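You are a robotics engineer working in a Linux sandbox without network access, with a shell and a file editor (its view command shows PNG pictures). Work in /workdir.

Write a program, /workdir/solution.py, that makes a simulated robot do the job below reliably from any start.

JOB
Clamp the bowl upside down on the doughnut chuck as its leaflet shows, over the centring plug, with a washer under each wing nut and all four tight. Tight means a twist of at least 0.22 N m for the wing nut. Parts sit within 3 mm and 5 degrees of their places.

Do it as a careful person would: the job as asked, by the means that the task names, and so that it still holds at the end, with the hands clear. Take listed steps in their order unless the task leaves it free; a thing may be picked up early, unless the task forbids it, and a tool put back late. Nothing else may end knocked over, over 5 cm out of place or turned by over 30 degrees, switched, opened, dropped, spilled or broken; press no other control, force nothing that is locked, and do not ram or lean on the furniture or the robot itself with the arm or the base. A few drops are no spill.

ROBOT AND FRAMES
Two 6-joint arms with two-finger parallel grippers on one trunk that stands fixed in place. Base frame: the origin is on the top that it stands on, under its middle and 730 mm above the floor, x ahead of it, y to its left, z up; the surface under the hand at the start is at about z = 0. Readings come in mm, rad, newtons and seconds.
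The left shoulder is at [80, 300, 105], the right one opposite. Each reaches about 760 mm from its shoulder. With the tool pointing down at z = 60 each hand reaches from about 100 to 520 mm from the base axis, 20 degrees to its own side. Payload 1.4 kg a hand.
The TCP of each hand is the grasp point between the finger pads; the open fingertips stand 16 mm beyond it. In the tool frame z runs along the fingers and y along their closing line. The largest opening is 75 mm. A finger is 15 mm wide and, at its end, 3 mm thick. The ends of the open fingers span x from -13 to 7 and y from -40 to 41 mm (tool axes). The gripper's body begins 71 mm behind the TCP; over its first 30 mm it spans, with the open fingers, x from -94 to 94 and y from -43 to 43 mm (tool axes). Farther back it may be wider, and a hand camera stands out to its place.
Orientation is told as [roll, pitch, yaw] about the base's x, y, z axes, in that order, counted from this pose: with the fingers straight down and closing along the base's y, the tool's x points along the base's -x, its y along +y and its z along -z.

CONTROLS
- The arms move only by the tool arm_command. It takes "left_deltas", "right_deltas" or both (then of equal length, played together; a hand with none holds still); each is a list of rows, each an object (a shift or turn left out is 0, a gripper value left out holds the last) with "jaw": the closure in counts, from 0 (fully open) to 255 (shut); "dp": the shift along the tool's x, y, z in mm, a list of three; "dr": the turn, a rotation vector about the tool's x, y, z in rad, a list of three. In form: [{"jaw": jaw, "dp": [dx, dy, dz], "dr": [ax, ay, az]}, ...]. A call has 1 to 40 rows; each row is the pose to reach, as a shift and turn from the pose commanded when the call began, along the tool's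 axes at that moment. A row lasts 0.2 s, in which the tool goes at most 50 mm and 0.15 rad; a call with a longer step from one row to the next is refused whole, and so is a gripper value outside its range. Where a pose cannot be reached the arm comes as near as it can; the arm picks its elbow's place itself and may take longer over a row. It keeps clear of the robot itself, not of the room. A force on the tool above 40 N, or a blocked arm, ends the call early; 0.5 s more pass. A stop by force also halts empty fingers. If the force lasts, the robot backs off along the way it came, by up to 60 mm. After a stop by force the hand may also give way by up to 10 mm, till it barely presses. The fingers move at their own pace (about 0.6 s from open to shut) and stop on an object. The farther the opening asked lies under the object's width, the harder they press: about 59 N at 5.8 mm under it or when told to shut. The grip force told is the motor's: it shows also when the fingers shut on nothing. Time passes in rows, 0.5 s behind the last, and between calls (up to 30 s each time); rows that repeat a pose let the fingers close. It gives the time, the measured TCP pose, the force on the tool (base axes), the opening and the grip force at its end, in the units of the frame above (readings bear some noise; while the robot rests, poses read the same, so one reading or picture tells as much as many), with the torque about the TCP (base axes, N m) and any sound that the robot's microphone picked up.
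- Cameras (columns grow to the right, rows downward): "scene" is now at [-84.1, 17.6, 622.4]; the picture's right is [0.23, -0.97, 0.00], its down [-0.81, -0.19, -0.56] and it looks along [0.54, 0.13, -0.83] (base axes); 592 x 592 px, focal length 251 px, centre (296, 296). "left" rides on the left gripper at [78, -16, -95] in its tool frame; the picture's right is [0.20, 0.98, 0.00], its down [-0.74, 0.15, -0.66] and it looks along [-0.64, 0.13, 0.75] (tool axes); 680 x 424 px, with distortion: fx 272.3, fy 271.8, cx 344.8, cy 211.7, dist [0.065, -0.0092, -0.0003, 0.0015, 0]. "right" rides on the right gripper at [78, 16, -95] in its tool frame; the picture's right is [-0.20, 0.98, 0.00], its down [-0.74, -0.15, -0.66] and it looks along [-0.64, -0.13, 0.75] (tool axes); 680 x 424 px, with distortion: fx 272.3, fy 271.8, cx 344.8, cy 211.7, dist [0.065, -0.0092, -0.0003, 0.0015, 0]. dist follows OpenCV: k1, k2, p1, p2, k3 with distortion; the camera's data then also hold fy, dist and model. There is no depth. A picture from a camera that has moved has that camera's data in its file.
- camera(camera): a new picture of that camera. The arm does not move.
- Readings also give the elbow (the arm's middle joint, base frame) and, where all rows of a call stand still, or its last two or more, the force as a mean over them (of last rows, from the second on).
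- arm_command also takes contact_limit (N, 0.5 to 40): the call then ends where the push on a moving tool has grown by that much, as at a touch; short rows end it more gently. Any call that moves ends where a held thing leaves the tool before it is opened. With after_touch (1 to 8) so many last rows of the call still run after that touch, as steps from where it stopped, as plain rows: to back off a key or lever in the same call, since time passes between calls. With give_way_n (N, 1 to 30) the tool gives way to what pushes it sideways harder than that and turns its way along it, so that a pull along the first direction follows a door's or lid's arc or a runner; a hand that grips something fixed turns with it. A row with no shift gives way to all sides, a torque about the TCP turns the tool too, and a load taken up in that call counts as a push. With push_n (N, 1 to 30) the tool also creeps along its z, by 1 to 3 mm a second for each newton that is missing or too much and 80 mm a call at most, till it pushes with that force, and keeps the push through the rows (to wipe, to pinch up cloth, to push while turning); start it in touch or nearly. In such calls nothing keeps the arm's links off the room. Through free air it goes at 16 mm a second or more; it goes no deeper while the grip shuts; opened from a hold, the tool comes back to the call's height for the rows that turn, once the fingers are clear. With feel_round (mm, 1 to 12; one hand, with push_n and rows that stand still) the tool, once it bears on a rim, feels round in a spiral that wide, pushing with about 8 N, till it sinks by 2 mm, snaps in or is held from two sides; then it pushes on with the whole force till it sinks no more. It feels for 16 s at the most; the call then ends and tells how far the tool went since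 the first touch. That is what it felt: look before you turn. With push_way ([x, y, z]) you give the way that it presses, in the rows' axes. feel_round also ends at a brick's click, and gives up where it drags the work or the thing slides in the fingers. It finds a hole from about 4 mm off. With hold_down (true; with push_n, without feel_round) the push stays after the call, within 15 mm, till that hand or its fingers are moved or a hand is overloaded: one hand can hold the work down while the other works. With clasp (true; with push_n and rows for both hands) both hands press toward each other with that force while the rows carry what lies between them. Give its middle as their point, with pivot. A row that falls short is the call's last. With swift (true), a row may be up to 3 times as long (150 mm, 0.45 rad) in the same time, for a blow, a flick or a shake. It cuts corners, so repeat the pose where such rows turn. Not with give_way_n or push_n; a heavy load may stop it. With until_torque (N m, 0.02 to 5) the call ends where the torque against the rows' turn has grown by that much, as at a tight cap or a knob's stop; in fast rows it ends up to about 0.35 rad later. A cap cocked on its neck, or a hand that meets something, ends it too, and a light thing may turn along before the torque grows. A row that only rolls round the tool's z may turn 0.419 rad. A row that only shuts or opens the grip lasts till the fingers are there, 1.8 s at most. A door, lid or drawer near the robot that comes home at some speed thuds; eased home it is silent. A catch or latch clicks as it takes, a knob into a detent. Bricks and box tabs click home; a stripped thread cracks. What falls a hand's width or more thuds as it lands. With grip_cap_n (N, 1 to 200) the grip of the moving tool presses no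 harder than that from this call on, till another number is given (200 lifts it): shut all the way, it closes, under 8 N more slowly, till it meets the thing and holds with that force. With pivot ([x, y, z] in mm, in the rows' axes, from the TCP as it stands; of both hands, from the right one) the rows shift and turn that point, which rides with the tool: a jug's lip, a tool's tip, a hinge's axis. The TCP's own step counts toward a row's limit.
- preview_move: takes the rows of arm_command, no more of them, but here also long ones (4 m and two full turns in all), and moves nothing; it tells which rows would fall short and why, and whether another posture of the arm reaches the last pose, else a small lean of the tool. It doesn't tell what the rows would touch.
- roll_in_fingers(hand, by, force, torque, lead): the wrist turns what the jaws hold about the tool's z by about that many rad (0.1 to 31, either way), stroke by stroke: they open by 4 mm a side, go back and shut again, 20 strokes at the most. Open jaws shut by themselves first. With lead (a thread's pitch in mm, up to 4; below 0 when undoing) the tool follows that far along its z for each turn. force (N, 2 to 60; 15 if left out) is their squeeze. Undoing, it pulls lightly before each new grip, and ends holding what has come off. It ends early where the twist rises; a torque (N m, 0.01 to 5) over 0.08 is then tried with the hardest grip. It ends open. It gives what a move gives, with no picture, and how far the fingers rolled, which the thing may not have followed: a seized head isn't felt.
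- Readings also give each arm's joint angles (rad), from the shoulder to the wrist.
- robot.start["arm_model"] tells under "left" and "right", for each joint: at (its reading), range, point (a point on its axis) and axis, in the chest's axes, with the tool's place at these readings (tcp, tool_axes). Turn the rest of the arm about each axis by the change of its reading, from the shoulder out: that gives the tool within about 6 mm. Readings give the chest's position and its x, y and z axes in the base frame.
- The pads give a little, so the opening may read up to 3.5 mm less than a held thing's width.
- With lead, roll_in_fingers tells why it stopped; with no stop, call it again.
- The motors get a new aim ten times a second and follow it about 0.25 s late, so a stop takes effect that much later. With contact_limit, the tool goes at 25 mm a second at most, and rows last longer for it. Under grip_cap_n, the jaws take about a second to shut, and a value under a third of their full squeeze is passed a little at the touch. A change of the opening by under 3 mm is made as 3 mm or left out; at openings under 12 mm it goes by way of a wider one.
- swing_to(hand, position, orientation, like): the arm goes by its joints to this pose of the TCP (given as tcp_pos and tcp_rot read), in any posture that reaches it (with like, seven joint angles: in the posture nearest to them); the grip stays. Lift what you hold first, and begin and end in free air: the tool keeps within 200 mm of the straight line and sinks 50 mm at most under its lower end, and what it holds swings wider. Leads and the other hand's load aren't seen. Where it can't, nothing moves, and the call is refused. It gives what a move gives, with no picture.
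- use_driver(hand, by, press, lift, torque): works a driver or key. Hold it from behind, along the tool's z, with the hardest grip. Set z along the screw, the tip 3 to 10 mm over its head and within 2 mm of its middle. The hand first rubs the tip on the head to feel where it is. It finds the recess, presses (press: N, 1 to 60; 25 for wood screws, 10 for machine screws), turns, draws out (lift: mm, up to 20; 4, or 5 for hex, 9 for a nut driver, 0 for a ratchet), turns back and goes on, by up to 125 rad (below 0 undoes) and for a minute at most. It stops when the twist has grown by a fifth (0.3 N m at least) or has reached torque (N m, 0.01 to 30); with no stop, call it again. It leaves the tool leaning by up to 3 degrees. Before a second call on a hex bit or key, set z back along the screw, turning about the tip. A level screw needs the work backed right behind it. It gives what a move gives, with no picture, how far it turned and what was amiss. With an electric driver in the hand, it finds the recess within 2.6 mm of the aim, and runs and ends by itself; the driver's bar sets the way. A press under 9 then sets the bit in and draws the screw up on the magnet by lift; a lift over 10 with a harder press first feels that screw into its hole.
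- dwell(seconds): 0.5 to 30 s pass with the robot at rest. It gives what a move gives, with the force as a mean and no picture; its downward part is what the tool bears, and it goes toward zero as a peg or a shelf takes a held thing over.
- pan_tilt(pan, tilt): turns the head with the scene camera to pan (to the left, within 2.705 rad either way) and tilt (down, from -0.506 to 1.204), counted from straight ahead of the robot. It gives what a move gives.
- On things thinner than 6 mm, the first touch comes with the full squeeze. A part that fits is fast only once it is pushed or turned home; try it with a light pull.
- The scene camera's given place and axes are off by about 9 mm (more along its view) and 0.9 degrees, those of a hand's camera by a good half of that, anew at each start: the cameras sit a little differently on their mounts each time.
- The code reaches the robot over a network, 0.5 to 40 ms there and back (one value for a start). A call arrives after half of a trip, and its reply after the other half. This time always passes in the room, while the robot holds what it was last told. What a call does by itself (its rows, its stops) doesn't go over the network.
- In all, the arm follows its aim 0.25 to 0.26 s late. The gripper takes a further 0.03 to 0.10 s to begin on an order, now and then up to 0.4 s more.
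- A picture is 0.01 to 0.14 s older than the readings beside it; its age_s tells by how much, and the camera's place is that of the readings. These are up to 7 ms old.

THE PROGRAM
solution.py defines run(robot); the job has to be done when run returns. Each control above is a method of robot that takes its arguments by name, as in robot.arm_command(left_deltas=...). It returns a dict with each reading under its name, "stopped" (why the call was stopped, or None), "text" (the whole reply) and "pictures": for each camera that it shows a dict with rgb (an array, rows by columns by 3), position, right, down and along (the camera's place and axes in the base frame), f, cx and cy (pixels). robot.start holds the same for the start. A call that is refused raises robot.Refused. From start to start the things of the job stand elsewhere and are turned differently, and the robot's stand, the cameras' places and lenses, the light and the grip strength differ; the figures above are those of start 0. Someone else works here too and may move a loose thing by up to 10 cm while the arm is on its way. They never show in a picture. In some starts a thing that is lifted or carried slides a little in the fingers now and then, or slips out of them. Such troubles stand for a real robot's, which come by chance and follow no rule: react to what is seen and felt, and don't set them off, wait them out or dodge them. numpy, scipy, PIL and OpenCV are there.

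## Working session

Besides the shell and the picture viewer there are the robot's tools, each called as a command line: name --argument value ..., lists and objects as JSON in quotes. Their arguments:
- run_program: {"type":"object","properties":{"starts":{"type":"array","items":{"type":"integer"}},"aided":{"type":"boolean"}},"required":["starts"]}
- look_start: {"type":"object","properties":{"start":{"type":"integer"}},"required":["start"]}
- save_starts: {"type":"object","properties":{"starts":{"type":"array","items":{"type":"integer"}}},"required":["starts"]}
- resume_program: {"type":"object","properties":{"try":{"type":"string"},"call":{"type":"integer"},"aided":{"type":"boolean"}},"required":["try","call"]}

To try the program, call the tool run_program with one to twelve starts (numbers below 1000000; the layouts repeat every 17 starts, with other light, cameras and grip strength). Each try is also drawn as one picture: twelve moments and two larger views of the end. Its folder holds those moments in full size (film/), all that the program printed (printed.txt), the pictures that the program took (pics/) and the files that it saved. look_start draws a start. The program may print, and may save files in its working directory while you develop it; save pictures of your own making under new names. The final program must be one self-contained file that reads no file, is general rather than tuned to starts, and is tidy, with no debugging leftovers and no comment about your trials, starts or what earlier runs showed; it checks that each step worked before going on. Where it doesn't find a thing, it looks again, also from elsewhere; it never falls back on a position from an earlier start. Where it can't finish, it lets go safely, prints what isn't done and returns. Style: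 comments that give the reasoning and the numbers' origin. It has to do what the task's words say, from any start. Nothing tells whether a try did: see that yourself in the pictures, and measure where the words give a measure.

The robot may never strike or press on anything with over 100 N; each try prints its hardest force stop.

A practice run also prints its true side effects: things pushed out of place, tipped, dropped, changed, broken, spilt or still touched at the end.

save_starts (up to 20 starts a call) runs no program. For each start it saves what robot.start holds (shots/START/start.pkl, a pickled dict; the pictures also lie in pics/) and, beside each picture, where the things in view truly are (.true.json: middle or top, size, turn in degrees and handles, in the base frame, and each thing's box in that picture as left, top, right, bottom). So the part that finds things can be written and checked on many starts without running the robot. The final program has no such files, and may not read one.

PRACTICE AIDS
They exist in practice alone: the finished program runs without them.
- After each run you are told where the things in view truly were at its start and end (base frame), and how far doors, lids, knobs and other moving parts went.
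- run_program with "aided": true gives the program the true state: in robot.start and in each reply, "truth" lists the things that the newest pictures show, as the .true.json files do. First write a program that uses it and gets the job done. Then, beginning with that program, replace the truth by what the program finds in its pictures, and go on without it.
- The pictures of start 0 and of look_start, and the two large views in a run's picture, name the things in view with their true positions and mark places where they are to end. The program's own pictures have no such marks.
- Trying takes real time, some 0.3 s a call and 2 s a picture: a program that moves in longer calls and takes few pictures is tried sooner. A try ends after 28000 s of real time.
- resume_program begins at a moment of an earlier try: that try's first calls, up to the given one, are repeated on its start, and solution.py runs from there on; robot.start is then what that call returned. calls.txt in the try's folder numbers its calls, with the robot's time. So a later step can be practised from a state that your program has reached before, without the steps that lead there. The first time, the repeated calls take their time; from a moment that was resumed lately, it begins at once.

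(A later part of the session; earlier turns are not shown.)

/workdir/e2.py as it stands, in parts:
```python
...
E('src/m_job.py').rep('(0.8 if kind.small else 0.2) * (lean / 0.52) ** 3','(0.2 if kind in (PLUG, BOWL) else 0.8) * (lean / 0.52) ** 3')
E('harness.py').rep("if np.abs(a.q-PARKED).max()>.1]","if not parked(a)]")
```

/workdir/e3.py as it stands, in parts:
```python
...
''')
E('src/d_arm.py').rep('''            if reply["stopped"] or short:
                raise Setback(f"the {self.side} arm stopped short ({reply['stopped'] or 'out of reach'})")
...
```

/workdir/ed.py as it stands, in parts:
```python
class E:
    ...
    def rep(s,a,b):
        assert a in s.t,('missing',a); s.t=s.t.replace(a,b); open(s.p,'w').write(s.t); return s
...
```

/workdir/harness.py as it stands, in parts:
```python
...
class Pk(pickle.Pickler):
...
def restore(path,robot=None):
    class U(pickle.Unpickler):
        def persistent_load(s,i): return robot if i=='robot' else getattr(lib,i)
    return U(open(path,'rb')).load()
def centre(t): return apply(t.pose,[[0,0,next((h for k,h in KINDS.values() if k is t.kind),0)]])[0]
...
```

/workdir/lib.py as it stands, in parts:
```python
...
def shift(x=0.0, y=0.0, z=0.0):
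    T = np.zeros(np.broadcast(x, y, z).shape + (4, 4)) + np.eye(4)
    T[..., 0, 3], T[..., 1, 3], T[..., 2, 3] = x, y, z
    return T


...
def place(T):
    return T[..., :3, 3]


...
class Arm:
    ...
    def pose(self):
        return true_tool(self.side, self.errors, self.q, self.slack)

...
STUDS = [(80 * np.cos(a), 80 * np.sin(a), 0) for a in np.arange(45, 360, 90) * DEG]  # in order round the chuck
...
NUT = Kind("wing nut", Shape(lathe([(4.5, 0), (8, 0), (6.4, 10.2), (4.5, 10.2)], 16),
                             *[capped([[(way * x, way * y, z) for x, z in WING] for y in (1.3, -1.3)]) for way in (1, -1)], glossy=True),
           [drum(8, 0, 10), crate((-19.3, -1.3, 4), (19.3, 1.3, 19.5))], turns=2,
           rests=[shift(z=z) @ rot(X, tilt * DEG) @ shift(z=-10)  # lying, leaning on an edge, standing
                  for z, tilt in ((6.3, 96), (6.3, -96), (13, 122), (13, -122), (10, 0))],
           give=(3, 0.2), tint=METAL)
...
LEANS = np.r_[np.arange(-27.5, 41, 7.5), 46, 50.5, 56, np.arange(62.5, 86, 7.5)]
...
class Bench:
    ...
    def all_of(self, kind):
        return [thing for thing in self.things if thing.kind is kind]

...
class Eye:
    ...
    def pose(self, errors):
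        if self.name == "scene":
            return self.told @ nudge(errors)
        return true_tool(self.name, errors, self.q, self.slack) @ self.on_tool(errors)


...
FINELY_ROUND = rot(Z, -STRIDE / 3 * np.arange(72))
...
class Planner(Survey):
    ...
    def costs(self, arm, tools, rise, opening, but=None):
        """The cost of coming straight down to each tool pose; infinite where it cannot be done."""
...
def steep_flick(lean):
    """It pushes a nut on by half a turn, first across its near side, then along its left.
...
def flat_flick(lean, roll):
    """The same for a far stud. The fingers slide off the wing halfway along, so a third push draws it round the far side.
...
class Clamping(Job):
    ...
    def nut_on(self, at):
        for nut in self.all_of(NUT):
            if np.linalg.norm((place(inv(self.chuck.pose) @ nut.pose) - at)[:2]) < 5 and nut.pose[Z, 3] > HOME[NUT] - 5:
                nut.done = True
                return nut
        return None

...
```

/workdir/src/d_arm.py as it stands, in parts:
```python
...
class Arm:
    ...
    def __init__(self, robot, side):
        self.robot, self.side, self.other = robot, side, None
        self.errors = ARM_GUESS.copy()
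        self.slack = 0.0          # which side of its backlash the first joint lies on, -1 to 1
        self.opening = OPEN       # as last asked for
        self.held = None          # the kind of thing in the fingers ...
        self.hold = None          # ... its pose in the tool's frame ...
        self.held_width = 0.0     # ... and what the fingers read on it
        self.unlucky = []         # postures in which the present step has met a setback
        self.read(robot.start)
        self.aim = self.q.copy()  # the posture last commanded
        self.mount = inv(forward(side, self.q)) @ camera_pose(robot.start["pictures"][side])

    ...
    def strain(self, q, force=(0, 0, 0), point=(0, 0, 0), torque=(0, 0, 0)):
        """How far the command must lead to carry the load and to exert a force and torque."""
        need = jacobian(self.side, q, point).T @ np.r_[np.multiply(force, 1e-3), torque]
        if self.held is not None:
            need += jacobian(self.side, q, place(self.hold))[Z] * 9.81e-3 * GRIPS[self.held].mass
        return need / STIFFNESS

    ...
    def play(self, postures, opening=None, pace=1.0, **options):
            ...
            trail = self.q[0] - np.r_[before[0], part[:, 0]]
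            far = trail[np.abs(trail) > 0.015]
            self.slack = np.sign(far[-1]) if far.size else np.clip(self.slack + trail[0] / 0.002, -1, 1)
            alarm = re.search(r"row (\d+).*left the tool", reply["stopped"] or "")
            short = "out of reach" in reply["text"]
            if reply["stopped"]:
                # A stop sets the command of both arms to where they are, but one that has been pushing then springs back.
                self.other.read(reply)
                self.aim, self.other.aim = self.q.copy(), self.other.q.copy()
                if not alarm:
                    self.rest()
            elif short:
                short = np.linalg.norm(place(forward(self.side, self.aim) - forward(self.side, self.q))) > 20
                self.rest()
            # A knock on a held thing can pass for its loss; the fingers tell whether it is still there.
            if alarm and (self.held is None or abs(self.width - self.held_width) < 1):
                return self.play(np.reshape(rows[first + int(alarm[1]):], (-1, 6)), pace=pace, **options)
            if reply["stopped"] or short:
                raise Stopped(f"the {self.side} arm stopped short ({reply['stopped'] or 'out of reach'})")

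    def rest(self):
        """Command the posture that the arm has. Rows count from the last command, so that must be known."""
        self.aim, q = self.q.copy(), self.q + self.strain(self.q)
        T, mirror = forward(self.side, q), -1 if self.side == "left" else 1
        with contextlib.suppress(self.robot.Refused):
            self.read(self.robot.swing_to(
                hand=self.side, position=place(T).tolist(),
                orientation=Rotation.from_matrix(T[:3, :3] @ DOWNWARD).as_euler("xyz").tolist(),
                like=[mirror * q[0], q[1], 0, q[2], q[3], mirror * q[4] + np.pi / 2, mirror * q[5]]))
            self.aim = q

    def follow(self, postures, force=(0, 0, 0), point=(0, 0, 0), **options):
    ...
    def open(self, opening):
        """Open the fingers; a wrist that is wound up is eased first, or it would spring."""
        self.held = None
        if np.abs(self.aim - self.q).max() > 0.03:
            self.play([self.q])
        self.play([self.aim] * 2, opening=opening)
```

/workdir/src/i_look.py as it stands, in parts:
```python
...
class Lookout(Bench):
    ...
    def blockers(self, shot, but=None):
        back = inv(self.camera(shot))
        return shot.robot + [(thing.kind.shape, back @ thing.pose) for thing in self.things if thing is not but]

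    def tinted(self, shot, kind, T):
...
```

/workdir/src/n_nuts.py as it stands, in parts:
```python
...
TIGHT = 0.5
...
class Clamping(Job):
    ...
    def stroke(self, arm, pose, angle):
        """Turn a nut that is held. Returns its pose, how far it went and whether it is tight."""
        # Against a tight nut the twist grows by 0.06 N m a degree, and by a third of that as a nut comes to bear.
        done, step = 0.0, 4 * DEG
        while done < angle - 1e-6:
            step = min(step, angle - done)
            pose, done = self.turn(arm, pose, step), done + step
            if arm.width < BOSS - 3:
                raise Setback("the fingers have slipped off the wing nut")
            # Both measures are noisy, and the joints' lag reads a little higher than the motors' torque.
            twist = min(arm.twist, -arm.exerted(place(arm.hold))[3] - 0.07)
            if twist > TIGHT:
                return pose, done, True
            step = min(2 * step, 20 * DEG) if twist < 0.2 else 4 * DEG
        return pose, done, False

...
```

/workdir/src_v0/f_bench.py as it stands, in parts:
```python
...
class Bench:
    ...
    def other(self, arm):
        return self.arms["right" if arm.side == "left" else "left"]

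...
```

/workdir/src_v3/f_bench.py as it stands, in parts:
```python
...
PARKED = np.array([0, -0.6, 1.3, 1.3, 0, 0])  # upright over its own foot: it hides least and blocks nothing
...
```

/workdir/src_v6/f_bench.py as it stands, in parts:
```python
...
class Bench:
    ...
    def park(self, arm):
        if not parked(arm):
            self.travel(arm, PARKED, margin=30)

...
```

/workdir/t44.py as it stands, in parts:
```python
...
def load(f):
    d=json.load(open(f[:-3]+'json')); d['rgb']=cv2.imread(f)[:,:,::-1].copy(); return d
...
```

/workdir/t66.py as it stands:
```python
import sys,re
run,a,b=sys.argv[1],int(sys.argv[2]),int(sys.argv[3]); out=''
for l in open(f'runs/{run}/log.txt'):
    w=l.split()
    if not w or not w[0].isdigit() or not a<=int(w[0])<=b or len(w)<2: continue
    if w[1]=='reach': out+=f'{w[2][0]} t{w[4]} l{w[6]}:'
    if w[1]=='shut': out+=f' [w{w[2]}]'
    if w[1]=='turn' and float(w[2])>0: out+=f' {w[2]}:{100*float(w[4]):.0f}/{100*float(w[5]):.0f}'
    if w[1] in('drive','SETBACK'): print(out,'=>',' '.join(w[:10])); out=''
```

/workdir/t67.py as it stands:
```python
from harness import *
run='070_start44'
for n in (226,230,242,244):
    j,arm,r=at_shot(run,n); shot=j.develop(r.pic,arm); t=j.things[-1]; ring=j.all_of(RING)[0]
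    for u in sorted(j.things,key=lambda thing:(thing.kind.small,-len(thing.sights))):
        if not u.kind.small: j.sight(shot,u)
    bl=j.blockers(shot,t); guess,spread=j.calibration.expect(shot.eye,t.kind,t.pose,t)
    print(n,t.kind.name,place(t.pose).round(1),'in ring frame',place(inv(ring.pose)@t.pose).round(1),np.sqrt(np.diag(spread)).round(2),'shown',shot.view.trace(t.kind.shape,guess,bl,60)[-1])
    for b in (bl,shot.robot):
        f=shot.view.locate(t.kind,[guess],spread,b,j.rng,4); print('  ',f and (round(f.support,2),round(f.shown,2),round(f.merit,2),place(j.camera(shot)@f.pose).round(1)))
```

```bash
cd /workdir; sed -n '/def travel/,/^$/p;/def park/,/^$/p' src/f_bench.py; cat > e4.py <<'E'
from ed import E
E('src/i_look.py').rep('''        return shot.robot + [(thing.kind.shape, back @ thing.pose) for thing in self.things if thing is not but]
''','''        # The ring rocks on the bowl. Taken a little low, it cannot seem to hide what lies on it.
        low = shift(z=-6 * (but is None or but.kind.small))
        return shot.robot + [(thing.kind.shape, back @ (low @ thing.pose if thing.kind is RING else thing.pose))
                             for thing in self.things if thing is not but]
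''')
E('src/d_arm.py').rep('''                self.aim, self.other.aim = self.q.copy(), self.other.q.copy()
                if not alarm:
                    self.rest()
''','''                self.aim, self.other.aim, self.adrift = self.q.copy(), self.other.q.copy(), True
''').rep('''            self.aim = q
''','''            self.aim, self.adrift = q, False
''').rep('''        self.aim = self.q.copy()  # the posture last commanded
''','''        self.aim = self.q.copy()  # the posture last commanded ...
        self.adrift = False       # ... which is known only roughly after a stop
''')
E('src/n_nuts.py').rep('''            if twist > TIGHT:''','''            if twist > TIGHT or arm.twist > 2 * TIGHT:''')
E
python3 e4.py
```

```text
def parked(arm):
    return np.abs(arm.q - PARKED).max() < 0.15

    def travel(self, arm, goal, opening=None, margin=22.0):
        """Go to a posture by a free way. The other arm is parked first."""
        if np.isnan(goal).any():
            raise Setback(f"out of the {arm.side} arm's reach")
        if goal is not PARKED:
            self.park(arm.other)
        if opening is not None and own_clearance(arm.side, np.array([arm.q, goal]), OPEN).min() < 15:
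            # Beside its own foot the hand has to be slim, so the fingers close before it goes and open after.
            arm.open(min(opening, arm.opening))
            self.travel(arm, goal, margin=margin)
            return arm.open(opening)
        obstacles = self.obstacles(arm)
        load = None if arm.held is None else balls_of(arm.held, arm.hold)
        width = max(arm.width, opening or 0)
        ends = np.array([arm.q, goal])
        room = self.clearance(arm, ends, width, obstacles, load)

    def park(self, arm):
        if not parked(arm):
            self.travel(arm, PARKED, margin=30)
```

```bash
cd /workdir; cat > e4.py <<'E'
from ed import E
E('src/f_bench.py').rep('''        if goal is not PARKED:
            self.park(arm.other)
''','''        if arm.adrift:
            arm.rest()
        if goal is not PARKED:
            self.park(arm.other)
''')
E('src/d_arm.py').rep('''        self.aim, q = self.q.copy(), self.q + self.strain(self.q)
''','''        self.adrift, q = False, self.q + self.strain(self.q)
''').rep('''            self.aim, self.adrift = q, False
''','''            self.aim = q
''').rep('''> 20
                self.rest()
''','''> 20
                self.aim = self.q.copy()
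                self.rest()
''')
E('harness.py').rep("    return U(open(path,'rb')).load()","    j=U(open(path,'rb')).load()\n    for a in getattr(j,'arms',{}).values(): a.__dict__.setdefault('adrift',False)\n    return j")
E
python3 e4.py; python3 build.py; python3 t67.py | head -6; sed -n '/    def play/,/    def follow/p' src/d_arm.py | tail -42
```

```text
226 washer [ 411.2 -193.5   91.6] in ring frame [-56.9 -57.2   9.2] [2.77 2.56 3.52 0.04 0.04 0.03] shown 1.0
   (np.float64(0.88), np.float64(1.0), np.float64(0.88), array([ 411.5, -193.1,   89.9]))
   (np.float64(0.88), np.float64(1.0), np.float64(0.88), array([ 411.5, -193.1,   89.9]))
230 washer [ 411.2 -193.5   91.6] in ring frame [-56.9 -57.1   9.4] [2.6  2.64 3.74 0.04 0.04 0.03] shown 0.8666666666666667
   (np.float64(0.89), np.float64(0.87), np.float64(0.89), array([ 411.1, -193.9,   88.6]))
   (np.float64(0.82), np.float64(1.0), np.float64(0.82), array([ 411.1, -193.9,   88.6]))
        for first in range(0, len(rows), 40):
            part = np.array(rows[first:first + 40])
            steps = step_of(inv(forward(self.side, self.aim)) @ forward(self.side, part))
            deltas = [{"dp": s[:3].tolist(), "dr": s[3:].tolist()} for s in steps]
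            if opening is not None:
                deltas[0]["jaw"] = int(round(255 * (1 - opening / OPEN)))
                self.opening = opening
            before = self.q
            reply = self.robot.arm_command(**{self.side + "_deltas": deltas}, **options)
            self.read(reply)
            self.aim = part[-1]
            trail = self.q[0] - np.r_[before[0], part[:, 0]]
            far = trail[np.abs(trail) > 0.015]
            self.slack = np.sign(far[-1]) if far.size else np.clip(self.slack + trail[0] / 0.002, -1, 1)
            alarm = re.search(r"row (\d+).*left the tool", reply["stopped"] or "")
            short = "out of reach" in reply["text"]
            if reply["stopped"]:
                # A stop sets the command of both arms to where they are, but one that has been pushing then springs back.
                self.other.read(reply)
                self.aim, self.other.aim, self.adrift = self.q.copy(), self.other.q.copy(), True
            elif short:
                short = np.linalg.norm(place(forward(self.side, self.aim) - forward(self.side, self.q))) > 20
                self.aim = self.q.copy()
                self.rest()
            # A knock on a held thing can pass for its loss; the fingers tell whether it is still there.
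            if alarm and (self.held is None or abs(self.width - self.held_width) < 1):
                return self.play(np.reshape(rows[first + int(alarm[1]):], (-1, 6)), pace=pace, **options)
            if reply["stopped"] or short:
                raise Stopped(f"the {self.side} arm stopped short ({reply['stopped'] or 'out of reach'})")

    def rest(self):
        """Command the posture that the arm has. Rows count from the last command, so that must be known."""
        self.adrift, q = False, self.q + self.strain(self.q)
        T, mirror = forward(self.side, q), -1 if self.side == "left" else 1
        with contextlib.suppress(self.robot.Refused):
            self.read(self.robot.swing_to(
                hand=self.side, position=place(T).tolist(),
                orientation=Rotation.from_matrix(T[:3, :3] @ DOWNWARD).as_euler("xyz").tolist(),
                like=[mirror * q[0], q[1], 0, q[2], q[3], mirror * q[4] + np.pi / 2, mirror * q[5]]))
            self.aim = q

    def follow(self, postures, force=(0, 0, 0), point=(0, 0, 0), **options):
```

run_program --starts '[51,56]' --aided false

```text
start 51: the program ran to its end; ended at 2737 s after 1278 calls; force stops 1, the hardest at 40 N; side effects: none; picture: runs/071_start51/film.png
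truly, at the start (base frame, mm): centring plug middle [771.0, -101.0, 13.0], turned 104.0 degrees; turned bowl middle [768.0, 138.0, 28.0], turned 145.0 degrees; plywood clamp ring middle [302.0, 237.0, 19.0], turned -9.0 degrees; steel washer middle [117.0, -44.0, 19.0], turned 7.0 degrees; steel washer middle [172.0, -37.0, 19.0], turned 7.0 degrees; steel washer middle [228.0, -31.0, 19.0], turned 7.0 degrees; steel washer middle [284.0, -24.0, 19.0], turned 7.0 degrees; wing nut middle [380.0, -68.0, 6.0], turned -85.0 degrees; wing nut middle [450.0, 123.0, 6.0], turned -149.0 degrees; wing nut middle [329.0, -46.0, 6.0], turned 115.0 degrees; wing nut middle [161.0, -109.0, 6.0], turned -162.0 degrees; ring rest middle [222.0, 262.0, 8.0], turned -8.0 degrees; long peg board middle [197.0, -10.0, 11.0], turned 7.0 degrees; chuck leaflet middle [760.0, 334.0, 133.0], turned 0.0 degrees
truly, at the end (base frame, mm): turned bowl middle [635.0, 56.0, 76.0], turned 128.0 degrees; plywood clamp ring middle [634.0, 56.0, 86.0], turned 0.0 degrees; steel washer middle [578.0, 111.0, 93.0], turned 88.0 degrees; steel washer middle [691.0, 111.0, 93.0], turned 16.0 degrees; steel washer middle [691.0, -1.0, 94.0], turned -75.0 degrees; steel washer middle [578.0, -1.0, 93.0], turned 75.0 degrees; wing nut middle [692.0, 112.0, 104.0], turned 56.0 degrees; wing nut middle [578.0, 112.0, 104.0], turned 7.0 degrees; wing nut middle [578.0, -2.0, 104.0], turned 161.0 degrees; wing nut middle [692.0, -2.0, 105.0], turned -123.0 degrees; ring rest middle [222.0, 262.0, 8.0], turned -7.0 degrees
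86 plan rake plug [-115.91  -31.06    0.  ]
125 raked [ 772.95 -100.38   12.5 ] [array([-119.69,  -34.52,    0.06])]
125 MARK raked robot 475s
174 SETBACK the plug lies badly in the fingers
190 SETBACK the left arm stopped short (stopped in row 8 (left hand): the held thing left the tool; th
205 lose plug [636.    54.94  63.31]
205 lose plug [636.    54.94  63.31]
232 seated plug [ 0.26 -0.97 48.41] tilt 0.3 None
232 plan rake bowl [-25.57  33.32   0.  ]
262 raked [769.61 137.79  27.61] [array([-25.28,  33.29,   0.14])]
262 MARK raked robot 712s
293 seated bowl [-0.91 -0.37 48.91] tilt 0.1 None
320 seated ring [-0.38 -0.49 80.48] tilt 1.8 None
340 seated washer [55.67 56.74 90.44] tilt 0.5 None
367 seated washer [-56.71  55.44  91.55] tilt 1.5 None
390 seated washer [-56.52 -57.98  92.07] tilt 1.1 None
425 seated washer [ 56.52 -58.64  92.28] tilt 0.3 None
897 SETBACK the fingers closed to 2 mm on the wing nut
934 SETBACK the fingers have slipped off the wing nut
1020 MARK shove robot 2390s
1039 SETBACK the left arm stopped short (stopped in row 1 (left hand): the force on the tool passed its
1042 shove 3 55 False yaw -44 -> -100 seen 0 None
1054 MARK shove robot 2425s
1067 shove 2 26 False yaw 47 -> 21 seen 0 None
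1072 SETBACK the fingers closed to 2 mm on the wing nut
1082 SETBACK the fingers closed to 2 mm on the wing nut
1094 SETBACK the fingers have slipped off the wing nut
1111 MARK shove robot 2521s
1128 shove 3 38 False yaw -95 -> -133 seen 0 None
1139 MARK shove robot 2552s
1156 shove 2 113 False yaw 23 -> -91 seen 0 None
1198 SETBACK the fingers have slipped off the wing nut
1278 FINISHED robot 2737s cpu 386s

start 56: the program ran to its end; ended at 661 s after 298 calls; force stops 0; side effects: none; picture: runs/071_start56/film.png
truly, at the start (base frame, mm): centring plug middle [0.0, -549.0, 13.0], turned 157.0 degrees; turned bowl middle [241.0, -631.0, 28.0], turned -84.0 degrees; plywood clamp ring middle [374.0, -143.0, 6.0], turned 162.0 degrees; steel washer middle [91.0, 154.0, 19.0], turned -90.0 degrees; steel washer middle [91.0, 98.0, 19.0], turned -90.0 degrees; steel washer middle [91.0, 42.0, 19.0], turned -90.0 degrees; steel washer middle [91.0, -14.0, 19.0], turned -90.0 degrees; wing nut middle [122.0, 220.0, 6.0], turned 45.0 degrees; wing nut middle [70.0, -81.0, 6.0], turned -41.0 degrees; wing nut middle [160.0, -87.0, 6.0], turned 170.0 degrees; wing nut middle [148.0, -214.0, 6.0], turned -180.0 degrees; ring rest middle [305.0, 100.0, 8.0], turned -90.0 degrees; chuck leaflet middle [470.0, -564.0, 133.0], turned -92.0 degrees; long peg board middle [115.0, 70.0, 11.0], turned -90.0 degrees
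truly, at the end (base frame, mm): turned bowl middle [206.0, -386.0, 76.0], turned -54.0 degrees; plywood clamp ring middle [205.0, -385.0, 86.0], turned 0.0 degrees; steel washer middle [149.0, -329.0, 93.0], turned -105.0 degrees; steel washer middle [262.0, -329.0, 93.0], turned -150.0 degrees; wing nut middle [122.0, 220.0, 6.0], turned 45.0 degrees; wing nut middle [70.0, -81.0, 6.0], turned -41.0 degrees; wing nut middle [148.0, -328.0, 112.0], turned -154.0 degrees; wing nut middle [148.0, -214.0, 6.0], turned -180.0 degrees; ring rest middle [305.0, 100.0, 8.0], turned -90.0 degrees; chuck leaflet middle [470.0, -564.0, 133.0], turned -92.0 degrees
45 lose plug [ 205.47 -386.9    63.79]
101 seated plug [-0.28 -0.4  47.27] tilt 0.5 None
127 seated bowl [-0.67 -0.6  47.93] tilt 0.1 None
151 seated ring [ 0.25 -0.16 79.25] tilt 0.3 None
174 seated washer [56.63 56.29 91.59] tilt 0.3 None
194 seated washer [-57.47  56.41  91.04] tilt 1.2 None
216 seated washer [-57.04 -56.74  91.32] tilt 1.5 None
236 seated washer [ 56.54 -56.88  93.2 ] tilt 0.4 None
284 SETBACK no hand can spin the wing nut
286 SETBACK no hand can spin the wing nut
288 SETBACK no hand can spin the wing nut
290 SETBACK no hand can spin the wing nut
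292 SETBACK no hand can spin the wing nut
294 SETBACK no hand can spin the wing nut
296 SETBACK no hand can spin the wing nut
298 SETBACK no hand can spin the wing nut
298 FAILED 10 fitting the wing nuts Traceback (most recent call last):
  File "/workdir/harness.py", line 112, in go
    try: j.persist(*step)
         ~~~~~~~~~^^^^^^^
  File "/workdir/lib.py", line 2487, in persist
    return step(*arguments)
  File "/workdir/lib.py", line 2440, in fit_nuts
    self.persist(self.run_down, at)
    ~~~~~~~~~~~~^^^^^^^^^^^^^^^^^^^
  File "/workdir/lib.py", line 2492, in persist
    raise Defeat(reason)
lib.Defeat: no hand can spin the wing nut
```

```bash
cd /workdir; python3 t66.py 071_start51 860 1300; grep -E ' spin' runs/071_start51/log.txt | cut -c1-100;  grep -E ' spin' runs/061_start39/log.txt | cut -c1-100; sed -n '/def flick/,/^$/p;/def spin/,/def way_to/p' src_v5/n_nuts.py | head -70
```

```text
r t19 l70.0: [w2.2] => 897 SETBACK the fingers closed to 2 mm on the
r t19 l77.5: [w10.7] 4:23/19 8:27/20 16:39/30 4:41/21 8:56/8 16:59/-17 4:69/-3 => 924 drive 0 60 False z 94.3 yaw -164 seen
r t12 l70.0: [w37.4] 4:54/53 4:55/49 4:43/56 3:5/-0 => 934 SETBACK the fingers have slipped off the wing nut
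r t9 l85.0: [w21.5] 4:39/-105 8:61/-58 16:52/-25 2:54/-30 => 952 drive 2 60 False z 94.0 yaw 52 seen
r t7 l62.5: [w13.3] 4:12/17 8:13/31 16:13/29 20:12/23 20:17/39 7:15/14 => 968 drive 1 75 False z 94.6 yaw -20 seen
l t7 l70.0: [w12.9] 4:15/26 8:16/23 3:15/31 => 981 drive 3 15 False z 93.9 yaw -38 seen
l t19 l56.0: [w12.9] 4:32/40 4:93/82 => 992 drive 0 3 True z 94.1 yaw -168 seen
r t7 l70.0: [w21.1] 4:61/43 4:85/51 4:65/65 => 1007 drive 2 7 True z 94.0 yaw 50 seen
l t7 l62.5: [w12.9] 4:14/13 8:12/15 16:11/22 17:11/21 => 1020 drive 1 45 False z 94.4 yaw -65 seen
 => 1039 SETBACK the left arm stopped short (stopped in row
 => 1042 drive 3 55 False z 94.2 yaw -100 seen
l t19 l56.0: [w13.3] 4:70/55 4:101/92 => 1054 drive 0 3 True z 93.8 yaw -178 seen
 => 1067 drive 2 26 False z 93.8 yaw 21 seen
r t20 l70.0: [w2.2] => 1072 SETBACK the fingers closed to 2 mm on the
l t7 l85.0: [w2.2] => 1082 SETBACK the fingers closed to 2 mm on the
l t7 l62.5: [w12.9] 4:7/31 8:12/18 16:12/18 20:12/5 => 1094 SETBACK the fingers have slipped off the wing nut
l t7 l62.5: [w12.9] 4:11/31 8:14/27 3:13/26 => 1111 drive 1 15 False z 94.5 yaw -68 seen
 => 1128 drive 3 38 False z 93.9 yaw -133 seen
l t19 l50.5: [w14.8] 4:113/74 => 1139 drive 0 -1 True z 93.8 yaw -170 seen
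 => 1156 drive 2 113 False z 93.7 yaw -91 seen
r t19 l85.0: [w13.7] 4:12/86 8:15/84 16:29/54 4:26/59 4:29/75 4:25/57 4:29/57 4:34/62 4:45/45 4:41/35 4:41/43 4:53/46 4:63/44 4:58/53 4:64/56 4:73/47 4:69/34 4:73/20 8:80/19 16:89/1 20:92/-62 3:102/8 => 1189 drive 1 130 True z 94.1 yaw 162 seen
l t0 l77.5: [w37.4] 4:46/56 4:46/57 4:-4/-0 => 1198 SETBACK the fingers have slipped off the wing nut
l t0 l70.0: [w37.0] 4:59/83 => 1213 drive 3 -1 True z 94.0 yaw -122 seen
l t19 l46.0: [w13.7] 4:30/46 4:66/53 4:106/87 => 1224 drive 0 7 True z 93.8 yaw -178 seen
r t20 l77.5: [w11.5] 4:92/27 8:93/34 4:90/45 4:90/60 => 1240 drive 2 30 True z 94.6 yaw -123 seen
l t19 l62.5: [w12.9] 4:34/44 4:93/85 => 1252 drive 1 3 True z 93.9 yaw 161 seen
l t0 l77.5: [w37.4] 4:59/52 4:56/64 => 1263 drive 3 3 True z 94.0 yaw -127 seen
l t19 l56.0: [w14.1] 4:113/93 => 1277 drive 0 -1 True z 94.1 yaw -173 seen
476 spin 2 12 None right lean 62 z 101.9 -> 95.3 94.7 yaw 60 33 seen 1 None
485 spin 2 2 None right lean 58 z 94.7 -> 91.6 92.8 yaw 30 122 seen 1 None
558 spin 3 12 None left lean 52 z 101.1 -> 94.0 94.0 yaw -10 -10 seen 0 None
571 spin 3 2 None left lean 50 z 95.2 -> 93.7 94.9 yaw -10 53 seen 1 None
580 spin 3 2 None left lean 50 z 94.9 -> 94.4 94.0 yaw -10 -23 seen 1 None
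648 spin 1 11 None right lean 46 z 100.7 -> 95.4 95.4 yaw 70 70 seen 0 None
673 spin 1 7 None right lean 46 z 98.2 -> 95.4 95.4 yaw 70 70 seen 0 None
690 spin 1 2 None right lean 46 z 95.1 -> 93.4 93.4 yaw 70 70 seen 0 None
758 spin 0 5 None left lean 40 z 97.0 -> 94.4 94.4 yaw -0 -0 seen 0 None
791 spin 0 11 None left lean 40 z 100.4 -> 94.9 99.8 yaw -0 -3 seen 1 None
816 spin 0 10 None left lean 39 z 99.8 -> 95.3 95.3 yaw -0 -0 seen 0 None
843 spin 0 8 None left lean 40 z 98.4 -> 94.6 94.6 yaw -0 -0 seen 0 None
866 spin 0 6 None left lean 40 z 97.6 -> 95.7 95.7 yaw -0 -0 seen 0 None
889 spin 0 6 None left lean 41 z 97.2 -> 94.5 94.3 yaw -0 -92 seen 1 None
298 spin 0 12 None left lean 56 z 101.1 -> 96.1 96.1 yaw -75 -75 seen 0 (108.0, -86.0)
323 spin 0 6 None left lean 56 z 97.4 -> 94.5 94.7 yaw -75 -77 seen 1 (104.0, -78.0)
332 spin 0 2 None left lean 56 z 94.7 -> 94.4 94.4 yaw -75 -75 seen 0 (103.0, -83.0)
415 spin 1 12 None right lean 17 z 101.5 -> 95.4 95.4 yaw -60 -63 seen 1 (106.0, -62.0)
426 spin 1 3 None right lean 17 z 95.4 -> 93.7 94.1 yaw -60 -58 seen 1 (104.0, 123.0)
494 spin 2 11 None right lean 17 z 100.7 -> 94.3 95.7 yaw 0 -18 seen 1 (106.0, 162.0)
505 spin 2 3 None right lean 17 z 95.7 -> 93.7 95.0 yaw 0 -10 seen 1 (106.0, 102.0)
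514 spin 2 2 None right lean 17 z 95.0 -> 93.6 93.7 yaw 0 -2 seen 1 (106.0, 95.0)
604 spin 3 12 None right lean 17 z 101.3 -> 95.2 95.7 yaw 30 5 seen 1 (106.0, -174.0)
615 spin 3 3 None right lean 18 z 95.7 -> 94.1 94.5 yaw 30 -9 seen 1 (105.0, 143.0)
622 spin 3 1 None right lean 17 z 94.5 -> 94.0 94.2 yaw 30 128 seen 1 (105.0, 141.0)
def flick(lean):
    """Tool poses, over a nut's foot, by which the shut fingertips push it on by half a turn.

    def spin(self, nut, at, halves):
        """Flick a nut on by so many half turns."""
        foot = shift(*place(self.on_stud(at, nut.pose)))
        tools = shift(z=-PITCH * halves / 2) @ foot @ ROUND[:, None, None] @ FLICKS[:, [3, 10, -2, -1]]
        costs = [self.costs(arm, tools, 17, 0, nut).max(axis=-1) + parked(arm) for arm in self.arms.values()]
        if np.isinf(costs).all():
            raise Setback("no hand can spin the wing nut")
        number, turn, lean = np.unravel_index(np.argmin(costs), np.shape(costs))
        arm, foot = list(self.arms.values())[number], foot @ ROUND[turn]
        self.approach(arm, foot @ FLICKS[lean, 1], 3, 0)
        foot = shift(*self.misjudged(self.look(arm), place(foot))) @ foot
        # Now and then a flick misses, so only a look can tell how far the nut has got.
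        self.revise(nut, self.on_stud(at, shift(z=-0.4 * PITCH * halves) @ foot @ rot(Z, FLICKED)),
                    (0.5, 0.5, 0.6 + 0.2 * halves, 0.01, 0.01, 0.7))
        for done in range(halves):
            way = arm.posture(shift(z=-0.4 * PITCH * done) @ foot @ FLICKS[lean])
            arm.follow(way[int(done == 0):-3])
            with contextlib.suppress(Stopped):
                arm.follow(way[-3:], contact_limit=25)
        self.rise(arm, 17)
        arm.follow(way[1])
        self.look(arm)

    def shove(self, nut, at):
        """Push a wing on along the shut fingers, where the arm is stiff. Returns how far it went and whether it is tight."""
        pose, tips = self.on_stud(at, nut.pose), (0, 0, TIP)
        wings = np.tile(np.arange(70, 151, 5), 2) * DEG  # where the wing may lie, counted from the hand's heading
        feet = pose @ rot(Z, np.repeat([0, np.pi], len(wings) // 2) - wings)
        lines, backs = np.clip(SPAN / 2 * np.sin(wings) - 2, 10.5, 15), SPAN / 2 * np.minimum(np.cos(wings), 0) - 7
        starts, ends = ((feet @ shift(x, lines))[:, None] @ poking(LEANS[LEANS > 45]) for x in (backs, SHOVED))
        costs = [self.costs(arm, starts, 17, 0, nut) + self.costs(arm, ends, 17, 0, nut) + 8 * np.abs(wings[:, None] - 100 * DEG)
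                 for arm in self.arms.values()]
        if np.isinf(costs).all():
            raise Setback("no hand can turn the wing nut on")
        number, k, lean = np.unravel_index(np.argmin(costs), np.shape(costs))
        arm, way = list(self.arms.values())[number], feet[k, :3, X]
        self.approach(arm, starts[k, lean], 17, 0)
        start = shift(*self.misjudged(self.look(arm), place(pose))) @ starts[k, lean]
        arm.glide(start, stride=6)
        arm.settle(start, tips, within=1.5, height=1.5, angle=0.03, tries=4)
        gone, lead, tight = 0.0, 2.0, False
        while backs[k] + gone < SHOVED and not tight and lead < 2 * SHOVE:
            arm.follow(arm.posture(shift(*(gone + 3) * way) @ start), force=lead * way, point=tips)
            before, gone = gone, way @ (apply(arm.pose, [tips]) - apply(start, [tips]))[0]
            lead += 4 * (gone < before + 2)
            tight = gone < before + 2 and -way @ arm.force > SHOVE
        arm.follow(arm.posture(shift(*(gone - 3) * way) @ start))
        self.rise(arm, 17)
        angle = max(wings[k] - np.arctan2(lines[k] - 2, backs[k] + gone), 0)
        self.revise(nut, screwed(pose, angle), (0.5, 0.5, 0.5, 0.01, 0.01, 0.3))
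        self.look(arm)
        return angle, tight

    def ways_to_turn(self, nut, pose, opening):
        """Costs, free strides and merits of holding a nut, each by arm, turn of the hand and lean."""
        costs = np.array([self.costs(arm, pose @ ROUND[:, None] @ FROM_ABOVE, OVER_NUTS - pose[Z, 3], opening, nut)
                          for arm in self.arms.values()])
        strides = free_strides(costs)
        costs[:, WINGS_ACROSS > opening] = np.inf
        return costs, strides, np.where(strides > 0, np.minimum(strides + PUSHED[:, None], 12) - costs - HOLDS[:, None], -np.inf)

    def reach_nut(self, nut, at, opening):
        """Bring open fingers round a nut from above. Returns the arm, the nut's pose as it meets it, and the way to hold it."""
        for _ in range(3):
            pose = self.on_stud(at, nut.pose)
            merits = self.ways_to_turn(nut, pose, opening)[2]
            if np.isinf(merits.max()):
```

```bash
cd /workdir; cat src/f_bench.py | sed -n 1,141p; sed -n '/def costs/,/^$/p' src/k_plan.py
```

```text
# ---------------------------------------------------------------- the bench and the ways over it

TOP = crate((-2000, -2000, -100), (2000, 2000, 0))
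FLOORS = {BOARD: 7.0, CHUCK: CHUCK_TOP, RING: RING_THICKNESS}  # level tops that something may fall on
HEAD_POST = [drum(55, 0, 75), crate((-160, -45, 0), (32, 45, 720))]
# An arm as boxes on its links: foot, upper arm, forearm, then motor, body, fingers and camera of the hand.
ARM_BOXES = [(0, (-45, -45, -105), (55, 45, 35)), (1, (-45, -45, 0), (45, 45, 310)), (2, (-100, -40, -40), (0, 40, 290)), (6, (-78, -36, -260), (-10, 36, -86)),
             (6, (-96, -62, -86), (8, 62, -48)), (6, (-60, -48, -48), (6, 48, 17)), (6, (0, -32, -122), (102, 32, -78))]


class Thing:
    """A thing for as long as nothing moves it: its pose as fitted, and what was expected of that."""

    def __init__(self, kind, pose, spread):
        self.kind, self.pose, self.guess, self.spread = kind, pose, pose, np.array(spread, float)
        self.sights = []   # the directions from which a hand's camera has seen it
        self.misses = 0    # pictures in a row that should have shown it and did not
        self.done = False  # it is where the job wants it

    @property
    def middle(self):
        return apply(self.pose, [self.kind.shape.middle])[0]

    def obstacles(self):
        return [(to_local @ inv(self.pose), half, bore) for to_local, half, bore in self.kind.solids]


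def parked(arm):
    return np.abs(arm.q - PARKED).max() < 0.15


def balls_of(kind, hold):
    """Balls in the tool's frame that fill a held thing."""
    radius = 3.0 if kind.small else 6.0
    cells = np.unique(np.round(kind.shape.corners / radius / 1.5), axis=0, return_index=True)[1]
    corners = kind.shape.corners[cells]
    inward = np.clip(kind.shape.middle - corners, -radius, radius)
    return np.c_[apply(hold, corners + inward * [0.5, 0.5, 1]), np.full(len(corners), radius)]


class Bench:
    """Where things are thought to be, and moves that keep clear of them."""

    def __init__(self, robot):
        self.arms = {side: Arm(robot, side) for side in SHOULDER}
        self.arms["left"].other, self.arms["right"].other = self.arms["right"], self.arms["left"]
        self.things = []
        self.rng = np.random.default_rng(0)

    def all_of(self, kind):
        return [thing for thing in self.things if thing.kind is kind]

    def number(self, arm):
        return list(self.arms).index(arm.side)

    def walls(self):
        """The leaflet leans on the wall with one corner, and the chuck is fixed square to that wall."""
        if not (self.all_of(LEAFLET) and self.all_of(CHUCK)):
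            return []
        leaflet, chuck = (level(self.all_of(kind)[0].pose) for kind in (LEAFLET, CHUCK))
        askew = np.clip(wrap(heading(chuck[:3, X]) - heading(leaflet[:3, X]), np.pi / 2), -0.25, 0.25)
        return [crate((-2000, 96 + 210 * abs(np.sin(askew)), 0), (2000, 1000, 2000), leaflet @ rot(Z, askew))]

    def floor_under(self, point):
        """The height of what a loose thing there would rest on."""
        tops = [0.0]
        for thing in self.things:
            top = thing.pose[Z, 3] + FLOORS.get(thing.kind, np.inf)
            if top < point[Z] + 4 and distance_to(thing.obstacles()[:1], np.array([[*point[:2], top - 1]]))[0] < 0:
                tops.append(top)
        return max(tops)

    def obstacles(self, arm=None, but=None, top=True):
        """All that is in the way; for an arm, also the other one, which is parked while it works."""
        found = [TOP] * top + HEAD_POST + self.walls()
        if arm:
            found += [crate(low, high, arm.other.links(PARKED)[link]) for link, low, high in ARM_BOXES]
        return found + [o for thing in self.things if thing is not but for o in thing.obstacles()]

    def clearance(self, arm, q, opening, obstacles, load=None):
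        centres, radii = arm_balls(arm.side, arm.links(q), opening, load)
        # The arm knows where its own foot is, so a third of the margin will do there.
        return np.minimum((distance_to(obstacles, centres) - radii).min(axis=-1), 3 * own_clearance(arm.side, q, opening))

    def travel(self, arm, goal, opening=None, margin=22.0):
        """Go to a posture by a free way. The other arm is parked first."""
        if np.isnan(goal).any():
            raise Setback(f"out of the {arm.side} arm's reach")
        if arm.adrift:
            arm.rest()
        if goal is not PARKED:
            self.park(arm.other)
        if opening is not None and own_clearance(arm.side, np.array([arm.q, goal]), OPEN).min() < 15:
            # Beside its own foot the hand has to be slim, so the fingers close before it goes and open after.
            arm.open(min(opening, arm.opening))
            self.travel(arm, goal, margin=margin)
            return arm.open(opening)
        obstacles = self.obstacles(arm)
        load = None if arm.held is None else balls_of(arm.held, arm.hold)
        width = max(arm.width, opening or 0)
        ends = np.array([arm.q, goal])
        room = self.clearance(arm, ends, width, obstacles, load)

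        def free(way):
            # An end may lie closer to something than the margin; the way then has to gain room from it.
            from_ends = np.linalg.norm(way[:, None] - ends, axis=2)
            needed = np.minimum(margin, (room - 1 + 40 * from_ends).min(axis=1))
            return self.clearance(arm, way, width, obstacles, load) > needed

        # Loose things may have been moved, so a long way leads over them: with the upper arm drawn back.
        corners = [arm.q, goal]
        tips = place(forward(arm.side, ends))
        if np.linalg.norm(tips[0] - tips[1]) > 90:
            high = np.clip(ends + np.outer(np.clip(170 - tips[:, Z], 0, 130) / 400, [0, -1, 0, 1, 0, 0]),
                           LOWEST + 0.06, HIGHEST - 0.06)
            corners[1:1] = high[free(high)]
        way = [arm.q] + [q for a, b in zip(corners, corners[1:]) for q in connect(a, b, free, self.rng)[1:]]
        arm.follow(way[1:], opening=opening, pace=1.0 if arm.held is None else 0.6)
        # Near the stretched arm the controller settles on other joint angles, so it is the hand that is checked.
        if (np.abs(gap(*forward(arm.side, np.array([arm.q, goal])))) > np.repeat([20, 0.08], 3)).any():
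            arm.rest()
            raise Setback(f"the {arm.side} arm has not arrived")

    def park(self, arm):
        if not parked(arm):
            self.travel(arm, PARKED, margin=30)

    def viewpoints(self, arm, target, distance, margin):
        """Postures from which the hand's camera has a free view of a point, with their lines of sight."""
        n, rng = 3000, self.rng
        # The fingers fill the picture's lower half, so the point has to show in the upper one.
        u, v = rng.uniform(-0.65, 0.65, n), rng.uniform(0.25, 0.5, n)
        ray = rot(Z, rng.uniform(-np.pi, np.pi, n)) @ rot(X, np.pi - rng.uniform(0, 60, n) * DEG)
        camera = (shift(*target) @ ray @ shift(z=-rng.uniform(*distance, n)) @ rot(Z, rng.uniform(-np.pi, np.pi, n))
                  @ rot(X, -v) @ rot(Y, -u))
        q = arm.posture(camera @ inv(arm.mount))
        good = np.flatnonzero((room_left(q) > 0.08) & (q[:, 1] > -0.9) & (q[:, 2] < 2.6))[:300]
        q, eye, sight, obstacles = q[good], place(camera[good]), ray[good, :3, Z], self.obstacles(arm)
        line = np.linspace(eye, target - 65 * sight, 15)
    def costs(self, arm, tools, rise, opening, but=None):
        """The cost of coming straight down to each tool pose; infinite where it cannot be done."""
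        cost = np.full(tools.shape[:-2], np.inf)
        lean = np.pi - tilt_of(tools)
        near = (lean < np.where(tools[..., Z, 3] > 150, 120, 88) * DEG) & (np.linalg.norm(place(tools) - place(SHOULDER[arm.side]), axis=-1) < 790)
        q = arm.posture(np.stack([tools[near], shift(z=rise) @ tools[near]]))
        room = room_left(q).min(axis=0)
        # A thing never lies in the fingers quite as planned, so there is some leeway once it is held.
        leeway = arm.held is not None
        near[near] = fine = room > 0.04 - 0.025 * leeway
        if fine.any():
            q, opening = q[0, fine], np.broadcast_to(opening, near.shape)[near]
            centres, radii = arm_balls(arm.side, arm.links(q), opening)
            # The fingertips may touch what they stand over; the bulkier a part, the farther it has to stay off.
            clear = distance_to(self.obstacles(arm, but), centres + 3.5 * UP) - 1.35 * radii
            bulk = clear[:, radii > 4].min(axis=1)
            own = own_clearance(arm.side, q, opening)
            # What went wrong in one posture is tried again in another, if there is one.
            unlucky = sum(3 * np.exp(-np.sum((q - past) ** 2, axis=1) / 0.4 ** 2) for past in arm.unlucky)
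            cost[near] = np.where((clear.min(axis=1) > -3 * leeway) & (own > -3), 0.03 / room[fine] + 3 / (np.abs(bulk) + 2) + unlucky
                                  + 0.5 * np.maximum(10 - own, 0) + 0.5 * (lean[near] / 0.52) ** 2, np.inf)
        return cost
```

```bash
cd /workdir; cat > t68.py <<'E'
from harness import *
j=restore('runs/071_start56/st/fail.pkl')
for a in j.arms.values(): a.unlucky=[]
nut=[t for t in j.all_of(NUT) if t.pose[2,3]>80][0]; at=[a for a in STUDS if j.nut_on(a) is nut][0]; print(place(nut.pose))
foot=shift(*place(nut.pose)[:2],94); H=FINELY_ROUND
def show(name,F):
    tools=foot@H[:,None]@F.bounds
    for a in j.arms.values():
        c=j.costs(a,tools,17,0,nut); ok=np.isfinite(c).all(1)
        best=np.isfinite(c).sum(1).max()
        if best>=3: print(name,a.side,'ok at',[-5*int(h)%360 for h in np.flatnonzero(ok)],c.max(1).min().round(1),'' if ok.any() else [(-5*int(h)%360,np.isfinite(c[h]).astype(int).tolist()) for h in np.flatnonzero(np.isfinite(c).sum(1)==best)][:4])
for l in LEANS: show(f'steep {l}',steep_flick(l))
for l in range(46,76,4):
    for r in (-75,-60,-30,0,30,60,75): show(f'flat {l} {r}',flat_flick(l,r))
E
python3 t68.py | cut -c1-200; grep -n "^ROUND\|^FINELY" src/*.py
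```

```text
[ 150.07 -329.79  100.96]
steep 10.0 right ok at [] inf [(340, [0, 1, 0, 1, 1]), (335, [0, 1, 0, 1, 1]), (330, [0, 1, 0, 1, 1]), (325, [0, 1, 0, 1, 1])]
steep 17.5 right ok at [] inf [(340, [0, 1, 0, 1, 1]), (335, [0, 1, 0, 1, 1]), (330, [0, 1, 0, 1, 1]), (325, [0, 1, 0, 1, 1])]
steep 25.0 right ok at [] inf [(335, [0, 1, 0, 1, 1]), (330, [0, 1, 0, 1, 1]), (325, [0, 1, 0, 1, 1]), (320, [0, 1, 0, 1, 1])]
steep 50.5 left ok at [] inf [(270, [0, 1, 1, 1, 0]), (265, [0, 1, 1, 1, 0])]
steep 56.0 left ok at [255] 7.3 
steep 62.5 left ok at [255, 250, 245] 6.4 
steep 70.0 left ok at [255, 250, 245, 240, 235] 5.7 
steep 77.5 left ok at [250, 245, 240, 235, 230] 6.5 
steep 85.0 left ok at [245, 240, 235, 230, 225] 7.8 
flat 46 -60 left ok at [] inf [(270, [0, 1, 1, 0, 1]), (265, [0, 1, 1, 0, 1])]
flat 50 -75 left ok at [] inf [(265, [0, 1, 1, 0, 1]), (260, [0, 1, 1, 0, 1])]
flat 50 -60 left ok at [] inf [(270, [0, 1, 1, 1, 1]), (265, [0, 1, 1, 1, 1]), (260, [0, 1, 1, 1, 1])]
flat 50 -30 left ok at [] inf [(275, [0, 1, 1, 1, 0]), (270, [0, 1, 1, 1, 0]), (265, [0, 1, 1, 1, 0]), (260, [0, 1, 1, 0, 1])]
flat 50 30 left ok at [] inf [(255, [0, 1, 1, 1, 0]), (250, [0, 1, 1, 1, 0])]
flat 54 -75 left ok at [] inf [(260, [0, 1, 1, 1, 1]), (255, [0, 1, 1, 1, 1])]
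flat 54 -60 left ok at [] inf [(270, [0, 1, 1, 1, 1]), (265, [0, 1, 1, 1, 1]), (260, [0, 1, 1, 1, 1]), (255, [0, 1, 1, 1, 1])]
flat 54 -30 left ok at [] inf [(260, [0, 1, 1, 1, 1]), (255, [0, 1, 1, 1, 1])]
flat 54 0 left ok at [] inf [(265, [0, 1, 1, 1, 0]), (260, [0, 1, 1, 1, 0]), (255, [0, 1, 1, 1, 0]), (250, [0, 1, 1, 1, 0])]
flat 54 30 left ok at [] inf [(260, [0, 1, 1, 1, 0]), (255, [0, 1, 1, 1, 0]), (250, [0, 1, 1, 1, 0]), (245, [0, 1, 1, 1, 0])]
flat 54 60 left ok at [] inf [(235, [0, 1, 1, 1, 0]), (230, [1, 0, 1, 1, 0])]
flat 58 -75 left ok at [] inf [(260, [0, 1, 1, 1, 1]), (255, [0, 1, 1, 1, 1]), (250, [0, 1, 1, 1, 1])]
flat 58 -60 left ok at [] inf [(265, [0, 1, 1, 1, 1]), (260, [0, 1, 1, 1, 1]), (255, [0, 1, 1, 1, 1]), (250, [0, 1, 1, 1, 1])]
flat 58 -30 left ok at [] inf [(255, [0, 1, 1, 1, 1]), (250, [0, 1, 1, 1, 1])]
flat 58 0 left ok at [] inf [(240, [1, 0, 1, 1, 1])]
flat 58 30 left ok at [] inf [(265, [0, 1, 1, 1, 0]), (260, [0, 1, 1, 1, 0]), (255, [0, 1, 1, 1, 0]), (250, [0, 1, 1, 1, 0])]
flat 58 60 left ok at [] inf [(235, [1, 1, 1, 1, 0])]
flat 62 -75 left ok at [] inf [(260, [0, 1, 1, 1, 1]), (255, [0, 1, 1, 1, 1]), (250, [0, 1, 1, 1, 1]), (245, [0, 1, 1, 1, 1])]
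flat 62 -60 left ok at [] inf [(260, [0, 1, 1, 1, 1]), (255, [0, 1, 1, 1, 1]), (250, [0, 1, 1, 1, 1]), (245, [0, 1, 1, 1, 1])]
flat 62 -30 left ok at [] inf [(255, [0, 1, 1, 1, 1]), (250, [0, 1, 1, 1, 1]), (245, [0, 1, 1, 1, 1]), (240, [1, 0, 1, 1, 1])]
flat 62 0 left ok at [240] 8.8 
flat 62 30 left ok at [] inf [(240, [1, 1, 1, 1, 0]), (235, [1, 1, 1, 1, 0])]
flat 62 60 left ok at [] inf [(235, [1, 1, 1, 1, 0]), (230, [1, 1, 1, 1, 0]), (220, [1, 0, 1, 1, 1])]
flat 62 75 left ok at [] inf [(230, [1, 1, 1, 1, 0])]
flat 66 -75 left ok at [] inf [(255, [0, 1, 1, 1, 1])]
flat 66 -60 left ok at [] inf [(260, [0, 1, 1, 1, 1]), (255, [0, 1, 1, 1, 1]), (250, [0, 1, 1, 1, 1]), (245, [0, 1, 1, 1, 1])]
flat 66 -30 left ok at [240] 8.9 
flat 66 0 left ok at [235] 8.9 
flat 66 30 left ok at [] inf [(240, [1, 1, 1, 1, 0]), (235, [1, 1, 1, 1, 0]), (230, [1, 1, 1, 1, 0]), (225, [1, 0, 1, 1, 1])]
flat 66 60 left ok at [] inf [(235, [1, 1, 1, 1, 0]), (230, [1, 1, 1, 1, 0]), (225, [1, 1, 1, 1, 0])]
flat 66 75 left ok at [] inf [(230, [1, 1, 1, 1, 0])]
flat 70 -75 left ok at [] inf [(270, [0, 1, 1, 1, 0]), (265, [0, 1, 1, 1, 0]), (260, [0, 1, 1, 1, 0]), (255, [0, 1, 1, 1, 0])]
flat 70 -60 left ok at [] inf [(255, [0, 1, 1, 1, 1])]
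flat 70 -30 left ok at [] inf [(250, [0, 1, 1, 1, 1]), (245, [0, 1, 1, 1, 1]), (240, [0, 1, 1, 1, 1]), (235, [1, 0, 1, 1, 1])]
flat 70 0 left ok at [] inf [(235, [1, 1, 1, 1, 0]), (225, [1, 0, 1, 1, 1])]
flat 70 30 left ok at [] inf [(240, [1, 1, 1, 1, 0]), (235, [1, 1, 1, 1, 0]), (230, [1, 1, 1, 1, 0]), (225, [1, 0, 1, 1, 1])]
flat 70 60 left ok at [] inf [(235, [1, 1, 1, 1, 0]), (230, [1, 1, 1, 1, 0])]
flat 70 75 left ok at [] inf [(230, [1, 1, 1, 1, 0]), (225, [1, 1, 1, 1, 0])]
flat 74 -75 left ok at [] inf [(270, [0, 1, 1, 1, 0]), (265, [0, 1, 1, 1, 0]), (260, [0, 1, 1, 1, 0]), (255, [0, 1, 1, 1, 0])]
flat 74 -60 left ok at [] inf [(275, [0, 1, 1, 1, 0]), (270, [0, 1, 1, 1, 0]), (265, [0, 1, 1, 1, 0]), (260, [0, 1, 1, 1, 0])]
flat 74 -30 left ok at [] inf [(235, [1, 1, 1, 1, 0])]
flat 74 0 left ok at [] inf [(235, [1, 1, 1, 1, 0]), (230, [1, 1, 1, 1, 0])]
flat 74 30 left ok at [230, 225] 8.5 
flat 74 60 left ok at [] inf [(235, [1, 1, 1, 1, 0]), (230, [1, 1, 1, 1, 0])]
flat 74 75 left ok at [] inf [(235, [1, 1, 1, 0, 0]), (230, [1, 1, 1, 0, 0]), (225, [1, 1, 1, 0, 0])]
src/k_plan.py:12:ROUND = rot(Z, -STRIDE * np.arange(24))  # clockwise from above, as a nut goes on
src/k_plan.py:13:FINELY_ROUND = rot(Z, -STRIDE / 3 * np.arange(72))
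```

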